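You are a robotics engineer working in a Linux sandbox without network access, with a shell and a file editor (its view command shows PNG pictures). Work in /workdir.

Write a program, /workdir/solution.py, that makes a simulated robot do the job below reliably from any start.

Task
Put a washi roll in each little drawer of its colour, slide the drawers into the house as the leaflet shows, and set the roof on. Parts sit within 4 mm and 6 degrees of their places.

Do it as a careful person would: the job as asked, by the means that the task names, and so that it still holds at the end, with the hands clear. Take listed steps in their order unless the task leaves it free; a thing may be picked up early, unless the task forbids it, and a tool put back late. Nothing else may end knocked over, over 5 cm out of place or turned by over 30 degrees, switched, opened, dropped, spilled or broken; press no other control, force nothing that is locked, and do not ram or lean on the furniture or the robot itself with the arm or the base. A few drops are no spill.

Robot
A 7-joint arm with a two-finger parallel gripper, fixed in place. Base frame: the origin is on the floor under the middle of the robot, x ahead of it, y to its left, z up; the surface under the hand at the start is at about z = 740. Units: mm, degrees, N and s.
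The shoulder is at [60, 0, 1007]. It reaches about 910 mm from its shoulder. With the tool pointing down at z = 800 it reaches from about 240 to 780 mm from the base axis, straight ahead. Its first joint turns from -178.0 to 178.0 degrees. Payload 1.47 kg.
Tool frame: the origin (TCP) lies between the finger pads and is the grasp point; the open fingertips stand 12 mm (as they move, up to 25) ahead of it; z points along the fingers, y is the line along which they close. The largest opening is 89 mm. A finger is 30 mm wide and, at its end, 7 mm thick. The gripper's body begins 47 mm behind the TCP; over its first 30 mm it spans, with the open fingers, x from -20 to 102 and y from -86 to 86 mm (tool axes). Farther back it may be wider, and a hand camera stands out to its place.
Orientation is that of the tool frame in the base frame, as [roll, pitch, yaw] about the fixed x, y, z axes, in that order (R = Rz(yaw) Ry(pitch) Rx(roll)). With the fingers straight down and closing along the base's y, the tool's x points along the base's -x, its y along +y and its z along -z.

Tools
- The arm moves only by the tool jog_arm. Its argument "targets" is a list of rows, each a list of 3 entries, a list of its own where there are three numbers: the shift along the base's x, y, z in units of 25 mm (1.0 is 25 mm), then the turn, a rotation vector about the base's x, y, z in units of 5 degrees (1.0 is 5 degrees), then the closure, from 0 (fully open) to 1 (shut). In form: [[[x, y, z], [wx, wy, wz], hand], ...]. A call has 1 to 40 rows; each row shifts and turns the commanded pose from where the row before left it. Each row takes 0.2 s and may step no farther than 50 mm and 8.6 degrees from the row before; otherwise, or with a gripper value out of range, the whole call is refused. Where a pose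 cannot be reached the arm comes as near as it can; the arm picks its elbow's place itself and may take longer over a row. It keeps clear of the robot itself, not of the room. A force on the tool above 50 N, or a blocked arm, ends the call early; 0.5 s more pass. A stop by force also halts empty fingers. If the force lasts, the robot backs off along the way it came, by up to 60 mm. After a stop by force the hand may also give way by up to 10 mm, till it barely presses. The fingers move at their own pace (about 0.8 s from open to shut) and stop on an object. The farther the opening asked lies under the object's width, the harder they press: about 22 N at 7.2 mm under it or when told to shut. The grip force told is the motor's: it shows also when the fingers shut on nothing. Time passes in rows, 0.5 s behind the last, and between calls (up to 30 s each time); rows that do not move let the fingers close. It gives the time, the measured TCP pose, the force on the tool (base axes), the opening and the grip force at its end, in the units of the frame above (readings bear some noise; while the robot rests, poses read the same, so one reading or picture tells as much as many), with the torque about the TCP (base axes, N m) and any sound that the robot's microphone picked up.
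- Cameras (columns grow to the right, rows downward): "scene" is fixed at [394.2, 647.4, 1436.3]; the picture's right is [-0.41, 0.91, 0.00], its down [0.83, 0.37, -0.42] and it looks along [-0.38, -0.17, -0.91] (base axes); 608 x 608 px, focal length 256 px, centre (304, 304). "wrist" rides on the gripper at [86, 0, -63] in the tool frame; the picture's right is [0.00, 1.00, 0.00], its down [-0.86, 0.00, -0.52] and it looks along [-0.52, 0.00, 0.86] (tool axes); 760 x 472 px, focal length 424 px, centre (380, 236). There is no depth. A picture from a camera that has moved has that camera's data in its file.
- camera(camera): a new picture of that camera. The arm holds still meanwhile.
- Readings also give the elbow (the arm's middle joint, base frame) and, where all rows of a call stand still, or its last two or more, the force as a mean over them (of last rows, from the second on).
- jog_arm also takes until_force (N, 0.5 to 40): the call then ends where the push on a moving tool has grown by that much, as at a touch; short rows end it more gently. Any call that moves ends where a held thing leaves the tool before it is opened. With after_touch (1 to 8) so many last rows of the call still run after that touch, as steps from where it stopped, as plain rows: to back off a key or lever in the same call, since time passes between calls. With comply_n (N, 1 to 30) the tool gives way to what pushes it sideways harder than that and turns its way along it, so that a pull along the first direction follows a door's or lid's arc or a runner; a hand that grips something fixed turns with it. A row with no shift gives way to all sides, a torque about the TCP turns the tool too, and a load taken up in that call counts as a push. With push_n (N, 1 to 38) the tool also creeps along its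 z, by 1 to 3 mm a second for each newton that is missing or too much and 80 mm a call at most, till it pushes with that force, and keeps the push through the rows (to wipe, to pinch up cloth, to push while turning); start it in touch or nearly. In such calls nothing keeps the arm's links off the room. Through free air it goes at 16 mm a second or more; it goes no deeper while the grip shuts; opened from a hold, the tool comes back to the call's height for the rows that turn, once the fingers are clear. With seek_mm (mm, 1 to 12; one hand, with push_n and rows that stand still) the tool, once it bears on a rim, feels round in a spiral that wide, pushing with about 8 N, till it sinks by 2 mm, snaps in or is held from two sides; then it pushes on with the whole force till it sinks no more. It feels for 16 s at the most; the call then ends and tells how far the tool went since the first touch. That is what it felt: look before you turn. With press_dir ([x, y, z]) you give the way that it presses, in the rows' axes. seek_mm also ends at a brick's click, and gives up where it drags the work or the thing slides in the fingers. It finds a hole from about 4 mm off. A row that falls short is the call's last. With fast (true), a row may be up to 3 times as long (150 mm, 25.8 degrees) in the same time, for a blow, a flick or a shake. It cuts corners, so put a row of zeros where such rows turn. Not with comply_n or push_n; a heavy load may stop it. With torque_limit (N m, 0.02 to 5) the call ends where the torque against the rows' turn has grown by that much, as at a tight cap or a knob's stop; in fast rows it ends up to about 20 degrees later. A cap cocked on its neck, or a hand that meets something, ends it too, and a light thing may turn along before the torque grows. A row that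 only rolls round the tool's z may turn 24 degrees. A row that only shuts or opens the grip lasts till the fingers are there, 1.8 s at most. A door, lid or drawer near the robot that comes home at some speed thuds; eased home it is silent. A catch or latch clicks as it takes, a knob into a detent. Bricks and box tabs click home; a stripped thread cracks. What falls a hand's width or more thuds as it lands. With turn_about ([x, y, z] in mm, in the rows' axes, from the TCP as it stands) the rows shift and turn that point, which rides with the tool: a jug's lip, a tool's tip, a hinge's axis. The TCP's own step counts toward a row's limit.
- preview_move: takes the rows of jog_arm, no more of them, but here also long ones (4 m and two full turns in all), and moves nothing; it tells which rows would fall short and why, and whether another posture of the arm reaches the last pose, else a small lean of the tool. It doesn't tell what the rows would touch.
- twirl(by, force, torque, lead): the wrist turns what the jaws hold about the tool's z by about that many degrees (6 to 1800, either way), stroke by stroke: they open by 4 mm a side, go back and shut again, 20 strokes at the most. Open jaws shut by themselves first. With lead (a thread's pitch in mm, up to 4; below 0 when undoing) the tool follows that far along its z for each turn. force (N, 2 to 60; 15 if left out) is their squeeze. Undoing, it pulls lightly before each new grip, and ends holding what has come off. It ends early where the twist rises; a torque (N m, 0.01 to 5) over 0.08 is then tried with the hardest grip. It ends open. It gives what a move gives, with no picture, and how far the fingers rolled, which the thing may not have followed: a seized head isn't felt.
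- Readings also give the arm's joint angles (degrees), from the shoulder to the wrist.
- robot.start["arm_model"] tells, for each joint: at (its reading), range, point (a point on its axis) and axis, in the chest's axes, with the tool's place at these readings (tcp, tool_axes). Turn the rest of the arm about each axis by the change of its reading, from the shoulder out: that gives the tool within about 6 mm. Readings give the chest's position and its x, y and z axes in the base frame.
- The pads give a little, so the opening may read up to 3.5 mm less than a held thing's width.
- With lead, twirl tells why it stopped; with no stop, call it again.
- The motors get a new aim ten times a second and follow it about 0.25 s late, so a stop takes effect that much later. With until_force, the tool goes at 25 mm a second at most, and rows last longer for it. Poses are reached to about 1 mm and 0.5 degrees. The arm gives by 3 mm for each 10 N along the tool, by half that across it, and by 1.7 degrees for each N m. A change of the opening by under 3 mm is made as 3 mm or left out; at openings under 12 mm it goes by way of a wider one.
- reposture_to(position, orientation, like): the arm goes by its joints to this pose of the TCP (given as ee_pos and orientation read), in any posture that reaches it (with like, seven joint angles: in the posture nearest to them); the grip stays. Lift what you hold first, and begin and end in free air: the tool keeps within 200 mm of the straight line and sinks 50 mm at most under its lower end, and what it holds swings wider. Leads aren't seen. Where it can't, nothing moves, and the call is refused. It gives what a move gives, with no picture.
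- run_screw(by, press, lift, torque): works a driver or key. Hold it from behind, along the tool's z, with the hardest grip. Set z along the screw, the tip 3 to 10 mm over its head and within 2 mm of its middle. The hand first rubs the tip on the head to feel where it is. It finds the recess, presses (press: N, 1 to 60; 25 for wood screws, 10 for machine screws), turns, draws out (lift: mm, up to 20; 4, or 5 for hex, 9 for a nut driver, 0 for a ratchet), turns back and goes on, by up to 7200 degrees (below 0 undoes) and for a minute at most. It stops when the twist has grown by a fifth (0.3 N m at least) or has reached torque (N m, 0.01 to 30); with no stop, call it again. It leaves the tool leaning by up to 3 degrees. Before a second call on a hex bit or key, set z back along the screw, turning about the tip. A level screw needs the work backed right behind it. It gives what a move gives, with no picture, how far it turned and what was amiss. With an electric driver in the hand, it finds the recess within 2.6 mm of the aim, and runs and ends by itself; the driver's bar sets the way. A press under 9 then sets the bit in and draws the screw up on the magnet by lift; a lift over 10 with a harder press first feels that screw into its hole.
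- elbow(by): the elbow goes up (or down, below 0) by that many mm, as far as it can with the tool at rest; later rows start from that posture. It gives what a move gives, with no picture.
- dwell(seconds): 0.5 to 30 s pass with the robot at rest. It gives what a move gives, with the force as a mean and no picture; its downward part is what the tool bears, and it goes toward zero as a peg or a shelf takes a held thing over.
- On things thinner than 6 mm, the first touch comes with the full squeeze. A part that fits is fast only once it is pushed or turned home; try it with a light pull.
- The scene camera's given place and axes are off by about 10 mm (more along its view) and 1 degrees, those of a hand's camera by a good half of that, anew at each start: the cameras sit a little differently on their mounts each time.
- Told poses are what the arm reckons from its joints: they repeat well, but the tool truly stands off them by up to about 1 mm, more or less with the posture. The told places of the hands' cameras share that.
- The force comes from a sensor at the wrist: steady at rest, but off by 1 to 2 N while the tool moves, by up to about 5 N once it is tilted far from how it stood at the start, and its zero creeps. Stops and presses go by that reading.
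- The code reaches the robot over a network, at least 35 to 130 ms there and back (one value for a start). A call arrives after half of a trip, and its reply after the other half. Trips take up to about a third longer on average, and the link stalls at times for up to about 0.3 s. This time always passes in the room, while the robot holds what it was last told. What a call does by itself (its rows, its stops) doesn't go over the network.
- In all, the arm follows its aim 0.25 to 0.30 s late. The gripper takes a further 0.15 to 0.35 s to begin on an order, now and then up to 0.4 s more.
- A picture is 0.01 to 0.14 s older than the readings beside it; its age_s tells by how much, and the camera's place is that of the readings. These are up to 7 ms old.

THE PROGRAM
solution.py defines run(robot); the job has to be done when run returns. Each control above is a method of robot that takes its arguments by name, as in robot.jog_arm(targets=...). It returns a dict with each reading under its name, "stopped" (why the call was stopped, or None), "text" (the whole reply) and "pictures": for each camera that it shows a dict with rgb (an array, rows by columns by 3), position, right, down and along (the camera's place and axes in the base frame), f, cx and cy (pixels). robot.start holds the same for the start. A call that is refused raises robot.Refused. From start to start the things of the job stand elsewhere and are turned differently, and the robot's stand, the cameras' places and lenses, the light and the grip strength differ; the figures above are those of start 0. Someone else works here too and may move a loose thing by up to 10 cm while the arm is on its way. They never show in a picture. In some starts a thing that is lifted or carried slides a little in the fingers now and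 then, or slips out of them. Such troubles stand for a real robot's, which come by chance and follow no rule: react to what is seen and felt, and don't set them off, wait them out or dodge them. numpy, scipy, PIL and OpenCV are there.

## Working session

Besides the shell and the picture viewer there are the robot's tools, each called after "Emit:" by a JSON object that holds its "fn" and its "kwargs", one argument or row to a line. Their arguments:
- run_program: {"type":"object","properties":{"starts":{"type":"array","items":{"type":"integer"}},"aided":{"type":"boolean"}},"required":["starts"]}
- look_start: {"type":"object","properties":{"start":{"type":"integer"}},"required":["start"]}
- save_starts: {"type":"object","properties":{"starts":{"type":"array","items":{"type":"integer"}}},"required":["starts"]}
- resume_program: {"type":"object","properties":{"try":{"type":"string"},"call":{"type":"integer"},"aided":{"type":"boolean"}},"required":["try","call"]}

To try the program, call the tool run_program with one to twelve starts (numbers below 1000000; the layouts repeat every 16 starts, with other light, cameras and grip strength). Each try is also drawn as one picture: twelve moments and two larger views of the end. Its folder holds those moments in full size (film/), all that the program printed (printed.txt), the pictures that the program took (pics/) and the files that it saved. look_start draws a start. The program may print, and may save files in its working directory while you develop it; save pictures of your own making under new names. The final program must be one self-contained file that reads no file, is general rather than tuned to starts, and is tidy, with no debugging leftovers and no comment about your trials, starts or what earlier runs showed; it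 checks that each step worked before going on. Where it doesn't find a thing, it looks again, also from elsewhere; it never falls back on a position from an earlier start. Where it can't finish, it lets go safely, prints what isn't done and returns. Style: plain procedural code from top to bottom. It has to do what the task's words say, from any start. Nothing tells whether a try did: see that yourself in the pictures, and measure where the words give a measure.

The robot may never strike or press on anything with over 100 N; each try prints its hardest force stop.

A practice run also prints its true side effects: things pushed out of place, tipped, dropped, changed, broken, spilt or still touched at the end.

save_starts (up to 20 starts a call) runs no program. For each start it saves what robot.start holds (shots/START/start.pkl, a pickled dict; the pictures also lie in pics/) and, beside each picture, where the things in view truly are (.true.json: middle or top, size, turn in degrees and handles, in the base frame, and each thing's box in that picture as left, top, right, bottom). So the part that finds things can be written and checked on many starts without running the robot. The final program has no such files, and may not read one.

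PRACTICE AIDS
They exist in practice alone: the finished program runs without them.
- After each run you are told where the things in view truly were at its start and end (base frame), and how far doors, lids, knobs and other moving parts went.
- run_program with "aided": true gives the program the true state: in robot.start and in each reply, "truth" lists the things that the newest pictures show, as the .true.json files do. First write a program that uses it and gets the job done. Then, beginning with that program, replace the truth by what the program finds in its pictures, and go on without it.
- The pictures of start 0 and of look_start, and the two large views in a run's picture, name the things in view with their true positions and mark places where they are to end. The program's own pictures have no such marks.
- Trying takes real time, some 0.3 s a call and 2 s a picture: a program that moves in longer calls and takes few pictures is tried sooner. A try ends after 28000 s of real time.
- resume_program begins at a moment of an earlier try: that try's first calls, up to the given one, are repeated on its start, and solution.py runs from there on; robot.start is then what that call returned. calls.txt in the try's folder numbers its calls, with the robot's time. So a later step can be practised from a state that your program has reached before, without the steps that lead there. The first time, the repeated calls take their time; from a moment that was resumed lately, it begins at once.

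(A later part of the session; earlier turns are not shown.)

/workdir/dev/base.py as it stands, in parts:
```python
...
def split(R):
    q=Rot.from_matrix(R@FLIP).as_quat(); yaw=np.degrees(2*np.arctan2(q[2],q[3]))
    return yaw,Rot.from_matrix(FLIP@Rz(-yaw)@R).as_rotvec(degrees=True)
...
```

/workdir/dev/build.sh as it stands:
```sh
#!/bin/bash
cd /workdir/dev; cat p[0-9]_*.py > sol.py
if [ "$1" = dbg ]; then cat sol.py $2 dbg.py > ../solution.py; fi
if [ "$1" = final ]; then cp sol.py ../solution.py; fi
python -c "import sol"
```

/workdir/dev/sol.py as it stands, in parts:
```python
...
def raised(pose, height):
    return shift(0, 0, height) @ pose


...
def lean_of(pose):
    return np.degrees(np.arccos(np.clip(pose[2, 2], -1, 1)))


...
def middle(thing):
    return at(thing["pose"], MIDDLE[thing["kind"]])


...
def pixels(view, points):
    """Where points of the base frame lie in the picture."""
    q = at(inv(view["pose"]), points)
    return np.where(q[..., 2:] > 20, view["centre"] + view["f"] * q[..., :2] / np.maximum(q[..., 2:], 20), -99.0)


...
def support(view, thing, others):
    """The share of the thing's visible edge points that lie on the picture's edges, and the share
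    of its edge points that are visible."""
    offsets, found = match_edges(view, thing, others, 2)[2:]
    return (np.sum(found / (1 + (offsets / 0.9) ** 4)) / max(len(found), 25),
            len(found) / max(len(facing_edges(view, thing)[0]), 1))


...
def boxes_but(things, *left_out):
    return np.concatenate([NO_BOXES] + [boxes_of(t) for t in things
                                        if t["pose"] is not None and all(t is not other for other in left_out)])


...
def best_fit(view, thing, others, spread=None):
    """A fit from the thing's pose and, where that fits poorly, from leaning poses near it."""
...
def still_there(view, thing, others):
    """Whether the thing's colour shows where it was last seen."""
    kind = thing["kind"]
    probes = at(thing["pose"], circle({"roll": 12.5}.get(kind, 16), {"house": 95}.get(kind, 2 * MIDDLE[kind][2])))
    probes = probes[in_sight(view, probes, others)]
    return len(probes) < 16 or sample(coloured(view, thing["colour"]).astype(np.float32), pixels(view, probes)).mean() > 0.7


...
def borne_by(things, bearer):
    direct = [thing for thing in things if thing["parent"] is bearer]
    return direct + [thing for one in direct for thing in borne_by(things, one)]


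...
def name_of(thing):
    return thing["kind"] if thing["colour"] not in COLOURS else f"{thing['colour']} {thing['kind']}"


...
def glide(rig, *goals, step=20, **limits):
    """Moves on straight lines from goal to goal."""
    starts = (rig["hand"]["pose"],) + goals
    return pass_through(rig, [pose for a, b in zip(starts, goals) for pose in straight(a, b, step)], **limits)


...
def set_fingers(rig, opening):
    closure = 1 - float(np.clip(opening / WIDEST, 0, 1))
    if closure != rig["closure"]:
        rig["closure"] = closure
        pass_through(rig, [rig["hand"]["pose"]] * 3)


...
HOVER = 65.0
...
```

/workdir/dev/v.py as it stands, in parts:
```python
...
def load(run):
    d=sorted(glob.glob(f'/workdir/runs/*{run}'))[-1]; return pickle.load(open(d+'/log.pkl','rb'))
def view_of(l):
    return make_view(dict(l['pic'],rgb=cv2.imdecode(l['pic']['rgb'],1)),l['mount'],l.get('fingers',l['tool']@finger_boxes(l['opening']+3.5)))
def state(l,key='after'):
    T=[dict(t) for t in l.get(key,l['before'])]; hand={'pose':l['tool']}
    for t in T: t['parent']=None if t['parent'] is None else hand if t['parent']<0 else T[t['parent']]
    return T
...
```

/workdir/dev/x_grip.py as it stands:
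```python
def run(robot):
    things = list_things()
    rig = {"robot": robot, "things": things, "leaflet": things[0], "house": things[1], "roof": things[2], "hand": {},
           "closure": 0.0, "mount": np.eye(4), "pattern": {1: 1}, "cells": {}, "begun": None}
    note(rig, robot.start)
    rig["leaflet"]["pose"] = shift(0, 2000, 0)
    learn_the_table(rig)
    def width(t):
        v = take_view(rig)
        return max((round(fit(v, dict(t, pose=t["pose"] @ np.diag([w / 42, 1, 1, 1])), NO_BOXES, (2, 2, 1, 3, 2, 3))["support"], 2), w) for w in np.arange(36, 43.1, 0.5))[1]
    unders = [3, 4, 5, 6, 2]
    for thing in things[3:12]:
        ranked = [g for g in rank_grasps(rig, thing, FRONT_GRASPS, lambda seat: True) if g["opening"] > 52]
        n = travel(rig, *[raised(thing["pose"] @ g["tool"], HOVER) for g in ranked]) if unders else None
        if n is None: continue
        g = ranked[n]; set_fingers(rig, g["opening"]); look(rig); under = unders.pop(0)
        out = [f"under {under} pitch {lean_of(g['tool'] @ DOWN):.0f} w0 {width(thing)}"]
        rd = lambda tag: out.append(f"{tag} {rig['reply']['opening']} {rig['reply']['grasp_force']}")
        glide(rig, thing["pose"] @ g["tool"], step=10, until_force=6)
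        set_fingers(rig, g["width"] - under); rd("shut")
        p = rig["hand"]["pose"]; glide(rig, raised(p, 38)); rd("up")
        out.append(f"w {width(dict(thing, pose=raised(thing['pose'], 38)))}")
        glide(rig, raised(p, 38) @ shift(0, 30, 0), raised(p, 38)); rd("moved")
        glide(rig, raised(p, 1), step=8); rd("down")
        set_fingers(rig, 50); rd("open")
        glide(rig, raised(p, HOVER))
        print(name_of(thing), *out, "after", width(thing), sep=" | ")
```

Emit:
{"fn": "run_program", "kwargs": {
  "starts": [38]
}}

```text
start 38: the program ran to its end; ended at 89 s after 185 calls; force stops 0; side effects: none; picture: runs/017_start38/film.png
truly, at the start (base frame, mm): drawer house middle [167.0, 455.0, 789.0], turned -126.0 degrees; teal washi roll middle [330.0, 290.0, 752.0], turned 56.0 degrees; yellow matchbox tray middle [-72.0, 447.0, 757.0], turned 0.0 degrees; yellow washi roll middle [406.0, 288.0, 752.0], turned -153.0 degrees; pink matchbox tray middle [-153.0, 542.0, 757.0], turned 0.0 degrees; pink washi roll middle [263.0, 362.0, 753.0], turned 128.0 degrees; yellow matchbox tray middle [-317.0, 322.0, 756.0], turned 113.0 degrees; yellow washi roll middle [491.0, 487.0, 753.0], turned -15.0 degrees; pink washi roll middle [364.0, 384.0, 753.0], turned -125.0 degrees; teal matchbox tray middle [-79.0, 593.0, 757.0], turned 20.0 degrees; teal washi roll middle [260.0, 479.0, 751.0], turned 80.0 degrees; pink washi roll middle [459.0, 406.0, 753.0], turned -177.0 degrees; teal washi roll middle [540.0, 344.0, 753.0], turned -81.0 degrees; yellow washi roll middle [509.0, 436.0, 753.0], turned -170.0 degrees; card roof middle [433.0, 598.0, 771.0], turned -174.0 degrees; drawer house parts board middle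 [408.0, 443.0, 743.0], turned -1.0 degrees
truly, at the end (base frame, mm): drawer house middle [167.0, 455.0, 789.0], turned -126.0 degrees; teal matchbox tray middle [-198.0, 323.0, 757.0], turned 113.0 degrees; teal washi roll middle [330.0, 290.0, 752.0], turned 56.0 degrees; yellow matchbox tray middle [-72.0, 447.0, 757.0], turned 0.0 degrees; pink matchbox tray middle [-153.0, 542.0, 757.0], turned 0.0 degrees; pink washi roll middle [263.0, 362.0, 753.0], turned 128.0 degrees; yellow matchbox tray middle [-317.0, 322.0, 756.0], turned 113.0 degrees; pink matchbox tray middle [-233.0, 542.0, 757.0], turned 0.0 degrees; teal matchbox tray middle [-79.0, 593.0, 757.0], turned 20.0 degrees; pink matchbox tray middle [-161.0, 460.0, 757.0], turned -66.0 degrees; teal matchbox tray middle [-52.0, 321.0, 757.0], turned -130.0 degrees; yellow matchbox tray middle [-232.0, 447.0, 757.0], turned 0.0 degrees; card roof middle [433.0, 598.0, 771.0], turned -174.0 degrees; drawer house parts board middle [-172.0, 447.0, 743.0], turned 0.0 degrees; drawer house leaflet middle [88.0, 795.0, 873.0], turned 12.0 degrees
go 480 98 950 0 True [480  98 950   0] [ 65   3  34 117  -2  60   2] right 9 up 290
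300:###..... 370:######## 420:######## 500:######## 580:########
elbow -15 [480  98 950   0] [ 20  18  84 116 -20  63  15] right 81 up 277
300:###..... 370:######## 420:######## 500:######## 580:########
elbow -25 [480  98 950   0] [ 19  29  90 115 -32  68  24] right 130 up 256
300:###..... 370:######## 420:######## 500:######## 580:########
elbow -40 [480  98 951   0] [ 21  44  96 113 -46  77  33] right 185 up 212
300:###..... 370:######## 420:######## 500:######## 580:########
go 600 40 950 0 True [600  40 950   0] [ -7  51  75  81 -49  84  27] right 138 up 174
go 430 77 1000 0 True [430  77 999   0] [-14  43 110 118 -40  82  32] right 185 up 228
go 480 98 950 0 True [480  98 952   0] [ 20  38  93 114 -40  73  29] right 163 up 233
go 480 98 950 -150 True [ 480   98  949 -150] [  25   65  104  112  -62   92 -107] right 234 up 135
go 480 98 950 0 True [481  98 951   0] [ 20  38  93 114 -40  73  30] right 164 up 232
go 480 98 950 150 True [480  98 951 150] [ 29   9  72 116 -10  62 157] right 39 up 287
go 480 98 950 178 True [480  98 950 178] [143   4 -46 116   4  61 175] right -14 up 290
go 480 98 950 0 True [480  98 949   0] [137   4 -40 116   3  61  -2] right -11 up 290
elbow 200 [480  98 949   0] [137   4 -40 116   3  61  -2] right -11 up 290
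go 600 40 950 0 True [599  40 949   0] [ 78  37 -53  84  30  75 -18] right -89 up 216
elbow 200 [599  40 949   0] [ 68  31 -38  84  20  72 -12] right -60 up 229
elbow -30 [600  40 950   0] [ 83  42 -63  83  38  78 -22] right -112 up 201
go 480 98 950 0 True [479  98 950   0] [156   5 -60 117   5  60  -4] right -21 up 289
elbow 200 [479  98 950   0] [156   5 -60 117   5  60  -4] right -21 up 289
go 600 40 950 0 True [600  40 950   0] [ 81  40 -59  83  35  77 -20] right -103 up 206
elbow -30 [600  40 950   0] [ 87  51 -75  82  48  84 -27] right -137 up 175
elbow 200 [600  40 950   0] [ 68  31 -37  84  19  71 -11] right -59 up 230
go 600 50 950 0 True [599  50 950   0] [ 75  30 -32  84  16  71 -10] right -51 up 233
elbow -30 [599  50 950   0] [ 92  40 -60  83  35  77 -20] right -105 up 207
go 480 98 950 0 True [479  98 950   0] [151   4 -54 117   4  60  -3] right -17 up 290
pictures 1 clock 88.7 real 67
```

```bash
cd /workdir/dev; cat > why.py <<'E'
from v import *
def why(run,i,k=None):
    L=load(run); l=L[i]; v=view_of(l); B=state(l,'before'); A=state(l)
    for j,(b,a) in enumerate(zip(B,A)):
        if j and b['pose'] is not None and b['parent'] is None and (j==k or a['pose'] is None or (a['last'] is not None and a['last'] is not b['last'] and (b['last'] is None or not np.allclose(a['last'],b['last'])))):
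            o=boxes_but(B,b,*[t for t in borne_by(B,b) if t['kind']=='roll']); f=best_fit(v,b,o)
            print(run,i,j,name_of(b),'was',b['pose'][:3,3],round(lean_of(b['pose'])),'px',pixels(v,middle(b)).round(),'dist',round(norm(middle(b)-v['pose'][:3,3])),round(b['distance']),'sup',np.round(support(v,b,o),2).tolist(),'fit',round(f['support'],2),round(f['shown'],2),f['pose'][:3,3],'there',still_there(v,b,o),'now',None if a['pose'] is None else a['pose'][:3,3])
if __name__=='__main__':
    for a in sys.argv[2:]: why(sys.argv[1],*map(int,a.split(':')))
E
python why.py 014_start33 14 18 44; python why.py 014_start48 55; grep -h "lose" ../runs/014_start{38,42}/trace.txt | grep -v house | head -12; python v.py 014_start33 14 18 44 sc=0.6 nc=3
```

```text
014_start33 14 18 pink roll was [367.1 561.5 748.8] 0 px [175.  35.] dist 160 419 sup [0.11, 0.8] fit 0.45 0.78 [371.  561.7 745. ] there False now [369.2 561.7 746.6]
014_start33 18 6 yellow drawer was [-88.8 429.2 745.7] 0 px [121.  78.] dist 172 164 sup [0.55, 0.87] fit 0.57 0.83 [-88.2 429.8 747.4] there True now [-84.8 433.2 745.9]
014_start48 55 5 teal drawer was [-214.6  462.8  744.3] 0 px [365. 400.] dist 231 332 sup [0.27, 0.63] fit 0.61 0.56 [-213.5  466.4  744.8] there True now None
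38-38 lose teal drawer [-85. 599. 741.]
64-64 lose teal roll [-127.  318.  783.]
124-124 lose yellow drawer [ 40. 464. 737.]
137-137 lose teal drawer [-91. 370. 743.]
139-139 lose teal drawer [  7. 365. 740.]
141-141 lose teal drawer [  3. 363. 743.]
159-159 lose yellow drawer [ 40. 464. 739.]
162-162 lose teal drawer [  8. 367. 740.]
162-162 lose yellow drawer [ 31. 471. 741.]
167-167 lose yellow drawer [ 36. 463. 735.]
177-177 lose pink drawer [-73. 477. 739.]
188-188 lose pink drawer [-87. 472. 733.]
```

View /workdir/dev/t.png

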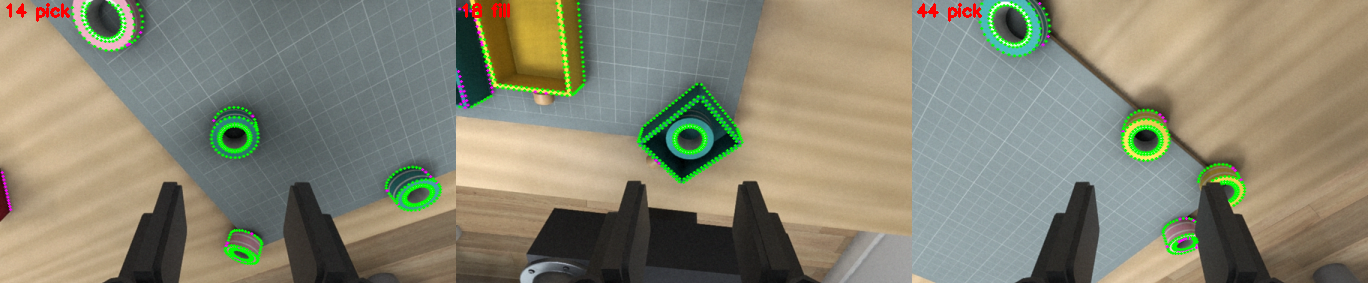

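```bash
cd /workdir/dev; python - <<'E'
s=open('x_grip.py').read()
s=s.replace("unders = [3, 4, 5, 6, 2]","unders = [(1, 56, 12), (1, 49, 12), (3.5, 46, 12), (1, 49, 0), (3.5, 48, 38)]").replace("under = unders.pop(0)","under, to, up = unders.pop(0)")
i=s.index('        p = rig["hand"]["pose"]; glide')
s=s[:i]+'''        p = rig["hand"]["pose"]
        if up: glide(rig, raised(p, up)); rd("up"); glide(rig, p, step=5); rd("down")
        set_fingers(rig, to); rd(f"open {to}")
        if rig["reply"]["stopped"]: out.append(rig["reply"]["stopped"][:200])
        set_fingers(rig, 56); rd("wide")
        set_fingers(rig, 39); rd("again")
        set_fingers(rig, 56)
        glide(rig, raised(p, HOVER))
        print(name_of(thing), *out, "after", width(thing), sep=" | ")
'''
open('x_grip.py','w').write(s)
E
./build.sh dbg x_grip.py
```

```text
(no output)
```

Emit:
{"fn": "run_program", "kwargs": {
  "starts": [33]
}}

```text
start 33: the program ran to its end; ended at 170 s after 101 calls; force stops 0; side effects: none; picture: runs/018_start33/film.png
truly, at the start (base frame, mm): drawer house middle [147.0, 558.0, 789.0], turned -45.0 degrees; teal matchbox tray middle [-143.0, 422.0, 757.0], turned 178.0 degrees; teal washi roll middle [392.0, 468.0, 753.0], turned -66.0 degrees; yellow matchbox tray middle [10.0, 494.0, 757.0], turned -65.0 degrees; yellow washi roll middle [504.0, 544.0, 753.0], turned -35.0 degrees; pink matchbox tray middle [-92.0, 601.0, 757.0], turned 43.0 degrees; pink washi roll middle [369.0, 561.0, 753.0], turned -96.0 degrees; yellow matchbox tray middle [-85.0, 427.0, 757.0], turned 1.0 degrees; yellow washi roll middle [615.0, 439.0, 753.0], turned -171.0 degrees; pink matchbox tray middle [-178.0, 593.0, 757.0], turned -86.0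 degrees; pink washi roll middle [342.0, 361.0, 753.0], turned 167.0 degrees; teal matchbox tray middle [-9.0, 658.0, 757.0], turned 93.0 degrees; teal washi roll middle [613.0, 536.0, 753.0], turned 37.0 degrees; pink matchbox tray middle [-79.0, 504.0, 757.0], turned 9.0 degrees; pink washi roll middle [568.0, 345.0, 751.0], turned 161.0 degrees; teal matchbox tray middle [3.0, 383.0, 757.0], turned -42.0 degrees
truly, at the end (base frame, mm): drawer house middle [147.0, 558.0, 789.0], turned -45.0 degrees; teal matchbox tray middle [-143.0, 424.0, 757.0], turned 178.0 degrees; teal washi roll middle [392.0, 468.0, 753.0], turned -66.0 degrees; yellow matchbox tray middle [11.0, 495.0, 757.0], turned -65.0 degrees; yellow washi roll middle [504.0, 544.0, 753.0], turned -35.0 degrees; pink matchbox tray middle [-92.0, 601.0, 757.0], turned 43.0 degrees; pink washi roll middle [369.0, 561.0, 753.0], turned -96.0 degrees; yellow matchbox tray middle [-85.0, 428.0, 757.0], turned 1.0 degrees; yellow washi roll middle [615.0, 439.0, 753.0], turned -171.0 degrees; pink matchbox tray middle [-178.0, 593.0, 757.0], turned -86.0 degrees; pink washi roll middle [342.0, 361.0, 753.0], turned 167.0 degrees; teal matchbox tray middle [-9.0, 659.0, 757.0], turned 94.0 degrees; teal washi roll middle [613.0, 536.0, 753.0], turned 37.0 degrees; pink matchbox tray middle [-79.0, 504.0, 757.0], turned 9.0 degrees; pink washi roll middle [568.0, 345.0, 751.0], turned 161.0 degrees; teal matchbox tray middle [3.0, 384.0, 757.0], turned -41.0 degrees
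teal drawer | under 1 pitch 15 w0 43.0 | shut 41.6 1.7 | up 41.6 2.0 | down 41.6 2.1 | open 56 55.7 0.1 | wide 55.7 0.1 | again 41.3 8.2 | after | 42.5
teal drawer | under 1 pitch 15 w0 42.0 | shut 41.6 1.9 | up 41.6 1.9 | down 41.6 2.0 | open 49 48.8 0.1 | wide 55.7 0.0 | again 41.3 8.2 | after | 42.0
STOP 19 stopped in row 8: the force on the tool changed by as much as was aske [0.2, 0.0, 1.6] ['glide:711', 'run:1438', 'run:1510', '<module>:74']
yellow drawer | under 3.5 pitch 8 w0 42.5 | shut 41.3 9.2 | up 41.3 8.9 | down 41.3 9.4 | open 46 46.1 0.0 | wide 56.0 0.2 | again 41.3 7.9 | after | 42.5
yellow drawer | under 1 pitch 15 w0 42.5 | shut 41.9 1.9 | open 49 48.8 0.0 | wide 55.7 0.0 | again 41.3 7.2 | after | 42.5
yellow drawer | under 3.5 pitch 15 w0 42.5 | shut 41.3 9.5 | up 41.3 9.1 | down 41.3 9.3 | open 48 48.0 0.0 | wide 56.0 0.2 | again 41.3 7.6 | after | 42.5
pictures 26 clock 169.6 real 89
```

```bash
cd /workdir; ls; ls dev; cat dev/build.sh; wc -l dev/p*.py
```

```text
dev
pics
runs
shots
solution.py
start0
base.py
build.sh
data.py
dbg.py
g.py
h.py
he1.pkl
he9.pkl
lay.py
m1.py
m2.py
m3.py
m4.py
m5.py
m_scene0.png
m_scene1.png
m_scene2.png
m_scene3.png
m_wrist0.png
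m_wrist1.png
meas.py
mont.py
mounts.pkl
o_002_wrist.png
o_004_wrist.png
o_006_wrist.png
o_009_wrist.png
o_011_wrist.png
o_013_wrist.png
o_014_wrist.png
o_016_wrist.png
o_018_wrist.png
o_020_wrist.png
o_024_wrist.png
o_026_wrist.png
o_029_wrist.png
o_031_wrist.png
o_034_wrist.png
old
p1_geo.py
p2_fit.py
p3_find.py
p4_move.py
p5_look.py
p6_hand.py
p7_job.py
sol.py
t.png
t1.png
t1.py
t10.py
t11.py
t12.py
t13.py
t2.png
t2.py
t3.py
t4.py
t5.py
t6.py
t7.py
t8.py
t9.py
tile.py
v.py
vis.py
why.py
x1.pkl
x_arm.py
x_grip.py
#!/bin/bash
cd /workdir/dev; cat p[0-9]_*.py > sol.py
if [ "$1" = dbg ]; then cat sol.py $2 dbg.py > ../solution.py; fi
if [ "$1" = final ]; then cp sol.py ../solution.py; fi
python -c "import sol"
  205 dev/p1_geo.py
  151 dev/p2_fit.py
  249 dev/p3_find.py
  215 dev/p4_move.py
  112 dev/p5_look.py
  173 dev/p6_hand.py
  312 dev/p7_job.py
 1417 total
```

```bash
cd /workdir/dev; cat p1_geo.py p2_fit.py
```

```text
"""Put a washi roll into each drawer, slide the drawers into the house, set the roof on.

Everything is found with the wrist camera, by fitting edge models of the parts to its pictures.
Poses are 4 x 4 matrices in the base frame (mm, degrees). A part's origin is the middle of its
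foot, and its front faces its own -y.
"""
import contextlib
import itertools

import cv2
import numpy as np
from numpy.linalg import inv, norm
from scipy.spatial.transform import Rotation

TABLE = 740.0
SHOULDER = np.array([60.0, 0.0, 1007.0])
COLOURS = ("teal", "yellow", "pink")
X, Y, Z = np.eye(3)


# ---------------------------------------------------------------- poses

def shift(x, y=None, z=None):
    pose = np.eye(4)
    pose[:3, 3] = x if y is None else (x, y, z)
    return pose


def turn(vector):
    pose = np.eye(4)
    pose[:3, :3] = Rotation.from_rotvec(vector, degrees=True).as_matrix()
    return pose


def turn_of(pose):
    return Rotation.from_matrix(pose[:3, :3]).as_rotvec(degrees=True)


def raised(pose, height):
    return shift(0, 0, height) @ pose


def at(pose, points):
    return np.asarray(points) @ pose[:3, :3].T + pose[:3, 3]


def wrap(angle):
    return (angle + 180) % 360 - 180


def yaw_of(pose):
    return np.degrees(np.arctan2(pose[1, 0], pose[0, 0]))


def lean_of(pose):
    return np.degrees(np.arccos(np.clip(pose[2, 2], -1, 1)))


def bearing(point):
    return np.degrees(np.arctan2(point[1] - SHOULDER[1], point[0] - SHOULDER[0]))


def radius(point):
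    return norm(point[:2] - SHOULDER[:2])


def polar(r, angle, z):
    a = np.radians(angle)
    return np.array([SHOULDER[0] + r * np.cos(a), SHOULDER[1] + r * np.sin(a), z])


def pointing_down(yaw, pitch=0.0):
    """Tool turn with the camera's side towards yaw and the fingers swung that way by pitch."""
    return turn(yaw * Z) @ turn(180 * X) @ turn(pitch * Y)


# ---------------------------------------------------------------- models of the parts

BRIGHT = np.array([0.33, 0.33, 0.33])
NONE = np.zeros(3)
TINT = {"teal": np.array([-1.0, 0.5, 0.5]), "yellow": np.array([0.4, 0.6, -1.0]),
        "pink": np.array([0.6, -1.0, 0.4]), "red": np.array([1.0, -0.7, -0.3]),
        "cream": np.array([-0.4, 0.3, 0.6])}
CELL_PITCH = (45.2, 25.2)
CELL_FLOOR = 14.0
HOUSE_FACE = -26.2
HOUSE_TOP = 89.6
SHEET = shift(0, 0, 7) @ turn(60 * X)


def edge(a, b, face, other, outline, inner, step):
    """Rows of: point, direction into its face, the normals of that face and of the one beyond,
    and the colour change expected towards the face at an outline and within the part."""
    a, b = np.array(a, float), np.array(b, float)
    count = max(1, round(norm(b - a) / step))
    inward = np.cross(face, b - a) / norm(b - a)
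    margin = 0.25 if count > 1 else 0
    return [[a + (b - a) * (k + 0.5 + margin) / (count + 2 * margin), inward, face, other, outline, inner]
            for k in range(count)]


def marking(corners, face, change, step):
    """The border of a patch on a face; the corners run anticlockwise round it."""
    return [row for a, b in zip(corners, np.roll(corners, -1, 0))
            for row in edge(a, b, face, face, NONE, change, step)]


def prism(corners, height, top, side, step, rim=BRIGHT):
    """The edges of an upright convex prism."""
    rows, up = [], height * Z
    sides = np.roll(corners, -1, 0) - corners
    out = np.cross(sides, Z) / norm(sides, axis=1, keepdims=True)
    for i, (a, b) in enumerate(zip(corners, corners + sides)):
        rows += edge(a + up, b + up, Z, out[i], top, rim, step)
        rows += edge(b + up, a + up, out[i], Z, side, NONE, step)
        rows += edge(a, b, out[i], -Z, side, NONE, step)
        rows += edge(a + up, a, out[i], out[i - 1], side, NONE, step)
        rows += edge(b, b + up, out[i], out[(i + 1) % len(out)], side, NONE, step)
    return rows


def oblong(x, y, z):
    return np.array([[-x, -y, z], [x, -y, z], [x, y, z], [-x, y, z]], float)


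def circle(r, z):
    a = np.arange(32) * np.pi / 16
    return np.column_stack([np.cos(a), np.sin(a), 0 * a]) * r / np.cos(np.pi / 32) + z * Z


def drawer_edges(colour):
    tint = TINT[colour]
    return prism(oblong(21, 25, 0), 22, tint, tint, 3) + marking(oblong(19, 23, 22), Z, -BRIGHT, 3)


def core_edges(colour):
    """The white ring that a roll's core shows on top."""
    return marking(circle(10.5, 15), Z, BRIGHT - TINT[colour], 3) + marking(circle(8.8, 15), Z, -BRIGHT, 3)


def roll_edges(colour):
    return prism(circle(15, 0), 15, TINT[colour], TINT[colour], 3) + core_edges(colour)


def house_edges():
    rows = prism(oblong(68.8, 26.2, CELL_FLOOR), HOUSE_TOP - CELL_FLOOR, TINT["cream"], NONE, 4)
    for a, b in zip(oblong(68.8, 26.2, 0), np.roll(oblong(68.8, 26.2, 0), -1, 0)):
        out = np.cross(b - a, Z) / norm(b - a)
        rows += edge(a, b, out, -Z, TINT["red"], NONE, 4)
        if out[1] > -0.5:
            rows += edge(b + CELL_FLOOR * Z, a + CELL_FLOOR * Z, out, out, NONE, TINT["red"], 4)
    for row, column in itertools.product(range(3), range(3)):
        cell = shift((column - 1) * CELL_PITCH[0], HOUSE_FACE, CELL_FLOOR + row * CELL_PITCH[1] + 11.6)
        corners = at(cell @ turn(90 * X), oblong(21.6, 11.6, 0))
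        for a, b in zip(corners[1:], np.roll(corners, -1, 0)[1:]):
            rows += edge(a, b, -Y, -Y, NONE, -BRIGHT, 5)
    return rows


def roof_edges():
    rows = []
    for end in (np.eye(4), turn(180 * Z)):
        eave, far_eave, far_ridge, ridge = at(end, [[76.8, -28.6, 0], [76.8, 28.6, 0], [0, 28.6, 51.5], [0, -28.6, 51.5]])
        slope, back_slope, gable = at(end, [[0.557, 0, 0.83], [-0.557, 0, 0.83], -Y])
        for a, b, other, inner in ((eave, far_eave, -Z, NONE), (far_eave, far_ridge, -gable, TINT["red"]),
                                   (far_ridge, ridge, back_slope, NONE), (ridge, eave, gable, TINT["red"])):
            rows += edge(a, b, slope, other, TINT["red"], inner, 4)
    return rows


def leaflet_edges():
    corners, face = at(SHEET @ shift(0, 148.5, 0), oblong(210, 148.5, 0)), SHEET[:3, 2]
    return [row for a, b in zip(corners, np.roll(corners, -1, 0))
            for row in edge(a, b, face, -face, TINT["cream"], NONE, 12)]


def box(x0, x1, y0, y1, z0, z1):
    """A box as the matrix that maps the cube from -1 to 1 onto it."""
    low, high = np.array([x0, y0, z0]), np.array([x1, y1, z1])
    return shift((low + high) / 2) @ np.diag([*((high - low) / 2), 1])


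EDGES = {("house", "cream"): house_edges(), ("roof", "red"): roof_edges(), ("leaflet", "cream"): leaflet_edges(),
         **{(kind, colour): edges(colour) for colour in COLOURS
            for kind, edges in (("drawer", drawer_edges), ("roll", roll_edges), ("core", core_edges))}}
EDGES = {name: np.array(rows) for name, rows in EDGES.items()}
BOXES = {"drawer": np.array([box(-21, 21, -25, 25, 0, 22), box(-5.5, 5.5, -36, -25, 5.5, 16.5)]),
         "roll": np.array([turn(a * Z) @ box(-14.5, 14.5, -4, 4, 0, 15) for a in (0, 45, 90, 135)]),
         "house": np.array([box(-68.8, 68.8, -26.2, 26.2, 0, HOUSE_TOP), box(-44, 44, -23.5, 23.5, HOUSE_TOP, 97.7)]),
         "roof": np.array([turn(a * Z) @ shift(0, 0, 51.5) @ turn(33.85 * Y) @ box(0, 92, -28.6, 28.6, -4, -0.5)
                           for a in (0, 180)] + [box(-36, 36, -28.6, 28.6, 0, 26)]),
         "leaflet": np.array([SHEET @ box(-210, 210, 0, 297, -6, 0), box(-210, 210, 0, 195, 0, 4)])}
NO_BOXES = BOXES["core"] = np.zeros((0, 4, 4))
WALLS = np.array([turn(a * Z) @ wall for a in (0, 180) for wall in (box(19, 21, -25, 25, 0, 22), box(-21, 21, 23, 25, 0, 22))])
MIDDLE = {"drawer": 11 * Z, "roll": 7.5 * Z, "core": 15 * Z, "house": 50 * Z, "roof": 22 * Z, "leaflet": at(SHEET, 148 * Y)}


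def middle(thing):
    return at(thing["pose"], MIDDLE[thing["kind"]])


def boxes_of(thing, pose=None):
    return (thing["pose"] if pose is None else pose) @ BOXES[thing["kind"]]


# ---------------------------------------------------------------- fitting models to pictures

def make_view(picture, mount, fingers):
    """A picture with its camera's pose and the boxes of the fingers in front of it."""
    rgb = cv2.GaussianBlur(picture["rgb"].astype(np.float32), (0, 0), 0.7)
    told = shift(picture["position"])
    axes = np.column_stack([picture["right"], picture["down"], picture["along"]])
    told[:3, :3] = Rotation.from_matrix(axes).as_matrix()
    return {"rgb": rgb, "log": np.log(rgb + 12), "told": told, "pose": told @ mount, "fingers": fingers,
            "f": picture["f"], "centre": np.array([picture["cx"], picture["cy"]]) - 0.5}


def in_picture(view, uv):
    return (np.abs(uv - view["centre"]) < view["centre"] - 3).all(-1)


def pixels(view, points):
    """Where points of the base frame lie in the picture."""
    q = at(inv(view["pose"]), points)
    return np.where(q[..., 2:] > 20, view["centre"] + view["f"] * q[..., :2] / np.maximum(q[..., 2:], 20), -99.0)


def sample(image, uv):
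    """The image's values at the pixels uv (any shape), zero outside it."""
    flat = np.zeros(((uv[..., 0].size // 512 + 1) * 512, 2), np.float32)
    flat[:uv[..., 0].size] = uv.reshape(-1, 2)
    values = cv2.remap(image, flat.reshape(-1, 512, 2), None, cv2.INTER_LINEAR)
    return values.reshape(len(flat), -1)[:uv[..., 0].size].reshape(uv.shape[:-1] + image.shape[2:])


def in_sight(view, points, boxes):
    """Which points show in the picture, hidden neither by the fingers nor by these boxes."""
    shown = in_picture(view, pixels(view, points))
    if not shown.any():
        return shown
    for unit in inv(np.concatenate([boxes, view["fingers"]])):
        start = at(unit, points)
        ray = at(unit, view["pose"][:3, 3]) - start + 1e-9
        size = 1 - 0.2 * norm(unit[:3, :3], axis=1)
        enter, leave = np.sort([(-size - start) / ray, (size - start) / ray], axis=0)
        shown &= leave.min(1) < np.maximum(enter.max(1), 0)
    return shown


def facing_edges(view, thing):
    """The thing's edge points on faces that the camera sees, and the colour change due at each."""
    rows = EDGES[thing["kind"], thing["colour"]]
    to_eye = at(inv(thing["pose"]), view["pose"][:3, 3]) - rows[:, 0]
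    to_eye /= norm(to_eye, axis=1, keepdims=True)
    change = np.where(((to_eye * rows[:, 3]).sum(1) < 0)[:, None], rows[:, 4], rows[:, 5])
    keep = ((to_eye * rows[:, 2]).sum(1) > 0.05) & change.any(1)
    return rows[keep], change[keep]


def match_edges(view, thing, others, reach):
    """Pairs the thing's visible edge points with the picture's edges within reach (pixels).
    Gives the points, their normals in the picture, how far off the edge is, and which have one."""
    pose = thing["pose"]
    rows, change = facing_edges(view, thing)
    keep = in_sight(view, at(pose, rows[:, 0]), np.concatenate([boxes_of(thing), others]))
    rows, change = rows[keep], change[keep]
    points = at(pose, rows[:, 0])
    uv = pixels(view, points)
    along = pixels(view, at(pose, rows[:, 0] + np.cross(rows[:, 1], rows[:, 2]))) - uv
    along /= norm(along, axis=1, keepdims=True) + 1e-9
    across = along[:, ::-1] * (1, -1)
    steps = np.arange(-reach - 1, reach + 1.1, 0.5)
    lines = uv[:, None] + steps[:, None] * across[:, None]
    profile = np.mean([sample(view["rgb"], lines + k * along[:, None]) for k in (-1, 0, 1)], axis=0)
    slope = norm(profile[:, 2:] - profile[:, :-2], axis=2)
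    key = (np.log(profile + 12) * change[:, None]).sum(2)
    key, steps = (key[:, 2:] - key[:, :-2])[:, 1:-1], steps[2:-2]
    before, here, after = slope[:, :-2], slope[:, 1:-1], slope[:, 2:]
    peak = (here > before) & (here >= after) & (here > 1.5 + 0.02 * profile[:, 2:-2].mean(2)) & (key > 0.015)
    merit = np.where(peak, np.sqrt(np.abs(key)) * np.exp(-(steps / reach) ** 2), 0)
    best = np.arange(len(points)), merit.argmax(1)
    bend = np.minimum(before[best] - 2 * here[best] + after[best], -1e-6)
    return points, across, steps[best[1]] + 0.25 * (before[best] - after[best]) / bend, merit.any(1)


def pixel_rates(view, points, across):
    """How fast the points move along their normals in the picture as they move in the base frame."""
    q = at(inv(view["pose"]), points)
    rates = np.column_stack([across, -(across * q[:, :2]).sum(1) / q[:, 2]]) * view["f"] / q[:, 2:]
    return rates @ view["pose"][:3, :3].T


def pose_rates(frame, points, rates):
    """The same for a shift and a turn of the points about this frame, in its axes."""
    rates = rates @ frame[:3, :3]
    return np.column_stack([rates, np.radians(np.cross(at(inv(frame), points), rates))])


def robust_step(rates, offsets, blur, strayed, spread, reach):
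    """A least-squares step that discounts stray edges and is held by what is known beforehand."""
    step, stiffness = np.zeros(len(spread)), 1 / np.square(spread)
    for _ in range(4):
        weight = 1 / (1 + ((offsets - rates @ step) / (0.25 * reach)) ** 2) / (0.4 * blur) ** 2
        step = np.linalg.solve(rates.T * weight @ rates + np.diag(stiffness),
                               rates.T @ (weight * offsets) - stiffness * strayed)
    return step


def support(view, thing, others):
    """The share of the thing's visible edge points that lie on the picture's edges, and the share
    of its edge points that are visible."""
    offsets, found = match_edges(view, thing, others, 2)[2:]
    return (np.sum(found / (1 + (offsets / 0.9) ** 4)) / max(len(found), 25),
            len(found) / max(len(facing_edges(view, thing)[0]), 1))


def fit(view, thing, others, spread, reaches=(7, 5, 3, 2, 1.5)):
    """The thing, moved till its edges lie on the picture's; spread tells how far each of its six
    coordinates may be off."""
    centre = shift(MIDDLE[thing["kind"]])
    fitted, strayed = dict(thing), np.zeros(6)
    for reach in reaches:
        points, across, offsets, found = match_edges(view, fitted, others, reach)
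        rates = pose_rates(fitted["pose"] @ centre, points, pixel_rates(view, points, across))
        step = robust_step(rates[found], offsets[found], reach, strayed, spread, reach)
        fitted["pose"] = fitted["pose"] @ centre @ shift(step[:3]) @ turn(step[3:]) @ inv(centre)
        strayed += step
    fitted["support"], fitted["shown"] = support(view, fitted, others)
    return fitted


def fit_mount(views, house, mount):
    """The camera's offset from its told place that makes all views agree on one house.
    Each view may also be off a little by itself, as the arm is in each posture. Gives the offset,
    the house's pose and each view's support."""
    house, slips = dict(house), np.zeros((len(views), 3))
    spread = np.r_[30, 30, 1.5, 0.05, 0.05, 10, 10, 10, 10, 1.5, 1.5, 1.5, np.full(slips.size, 0.15)]
    strayed = np.r_[np.zeros(6), mount[:3, 3], turn_of(mount), slips.ravel()]
    for reach in (36, 30, 24, 20, 16, 12, 9, 7, 5, 4, 3, 2, 1.5, 1.5):
        all_rates, all_offsets = [], []
        for view, own in zip(views, np.eye(len(views))):
            view = dict(view, pose=shift(own @ slips) @ view["told"] @ mount)
            points, across, offsets, found = match_edges(view, house, NO_BOXES, reach)
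            rates = pixel_rates(view, points, across)
            all_rates.append(np.hstack([pose_rates(house["pose"], points, rates),
                                        -pose_rates(view["pose"], points, rates), -np.kron(own, rates)])[found])
            all_offsets.append(offsets[found])
        step = robust_step(np.vstack(all_rates), np.concatenate(all_offsets), reach, strayed, spread, reach)
        house["pose"] = house["pose"] @ shift(step[:3]) @ turn(step[3:6])
        mount = mount @ shift(step[6:9]) @ turn(step[9:12])
        slips += step[12:].reshape(-1, 3)
        strayed += step
    return mount, house["pose"], [support(dict(view, pose=shift(slip) @ view["told"] @ mount), house, NO_BOXES)[0]
                                  for view, slip in zip(views, slips)]
```

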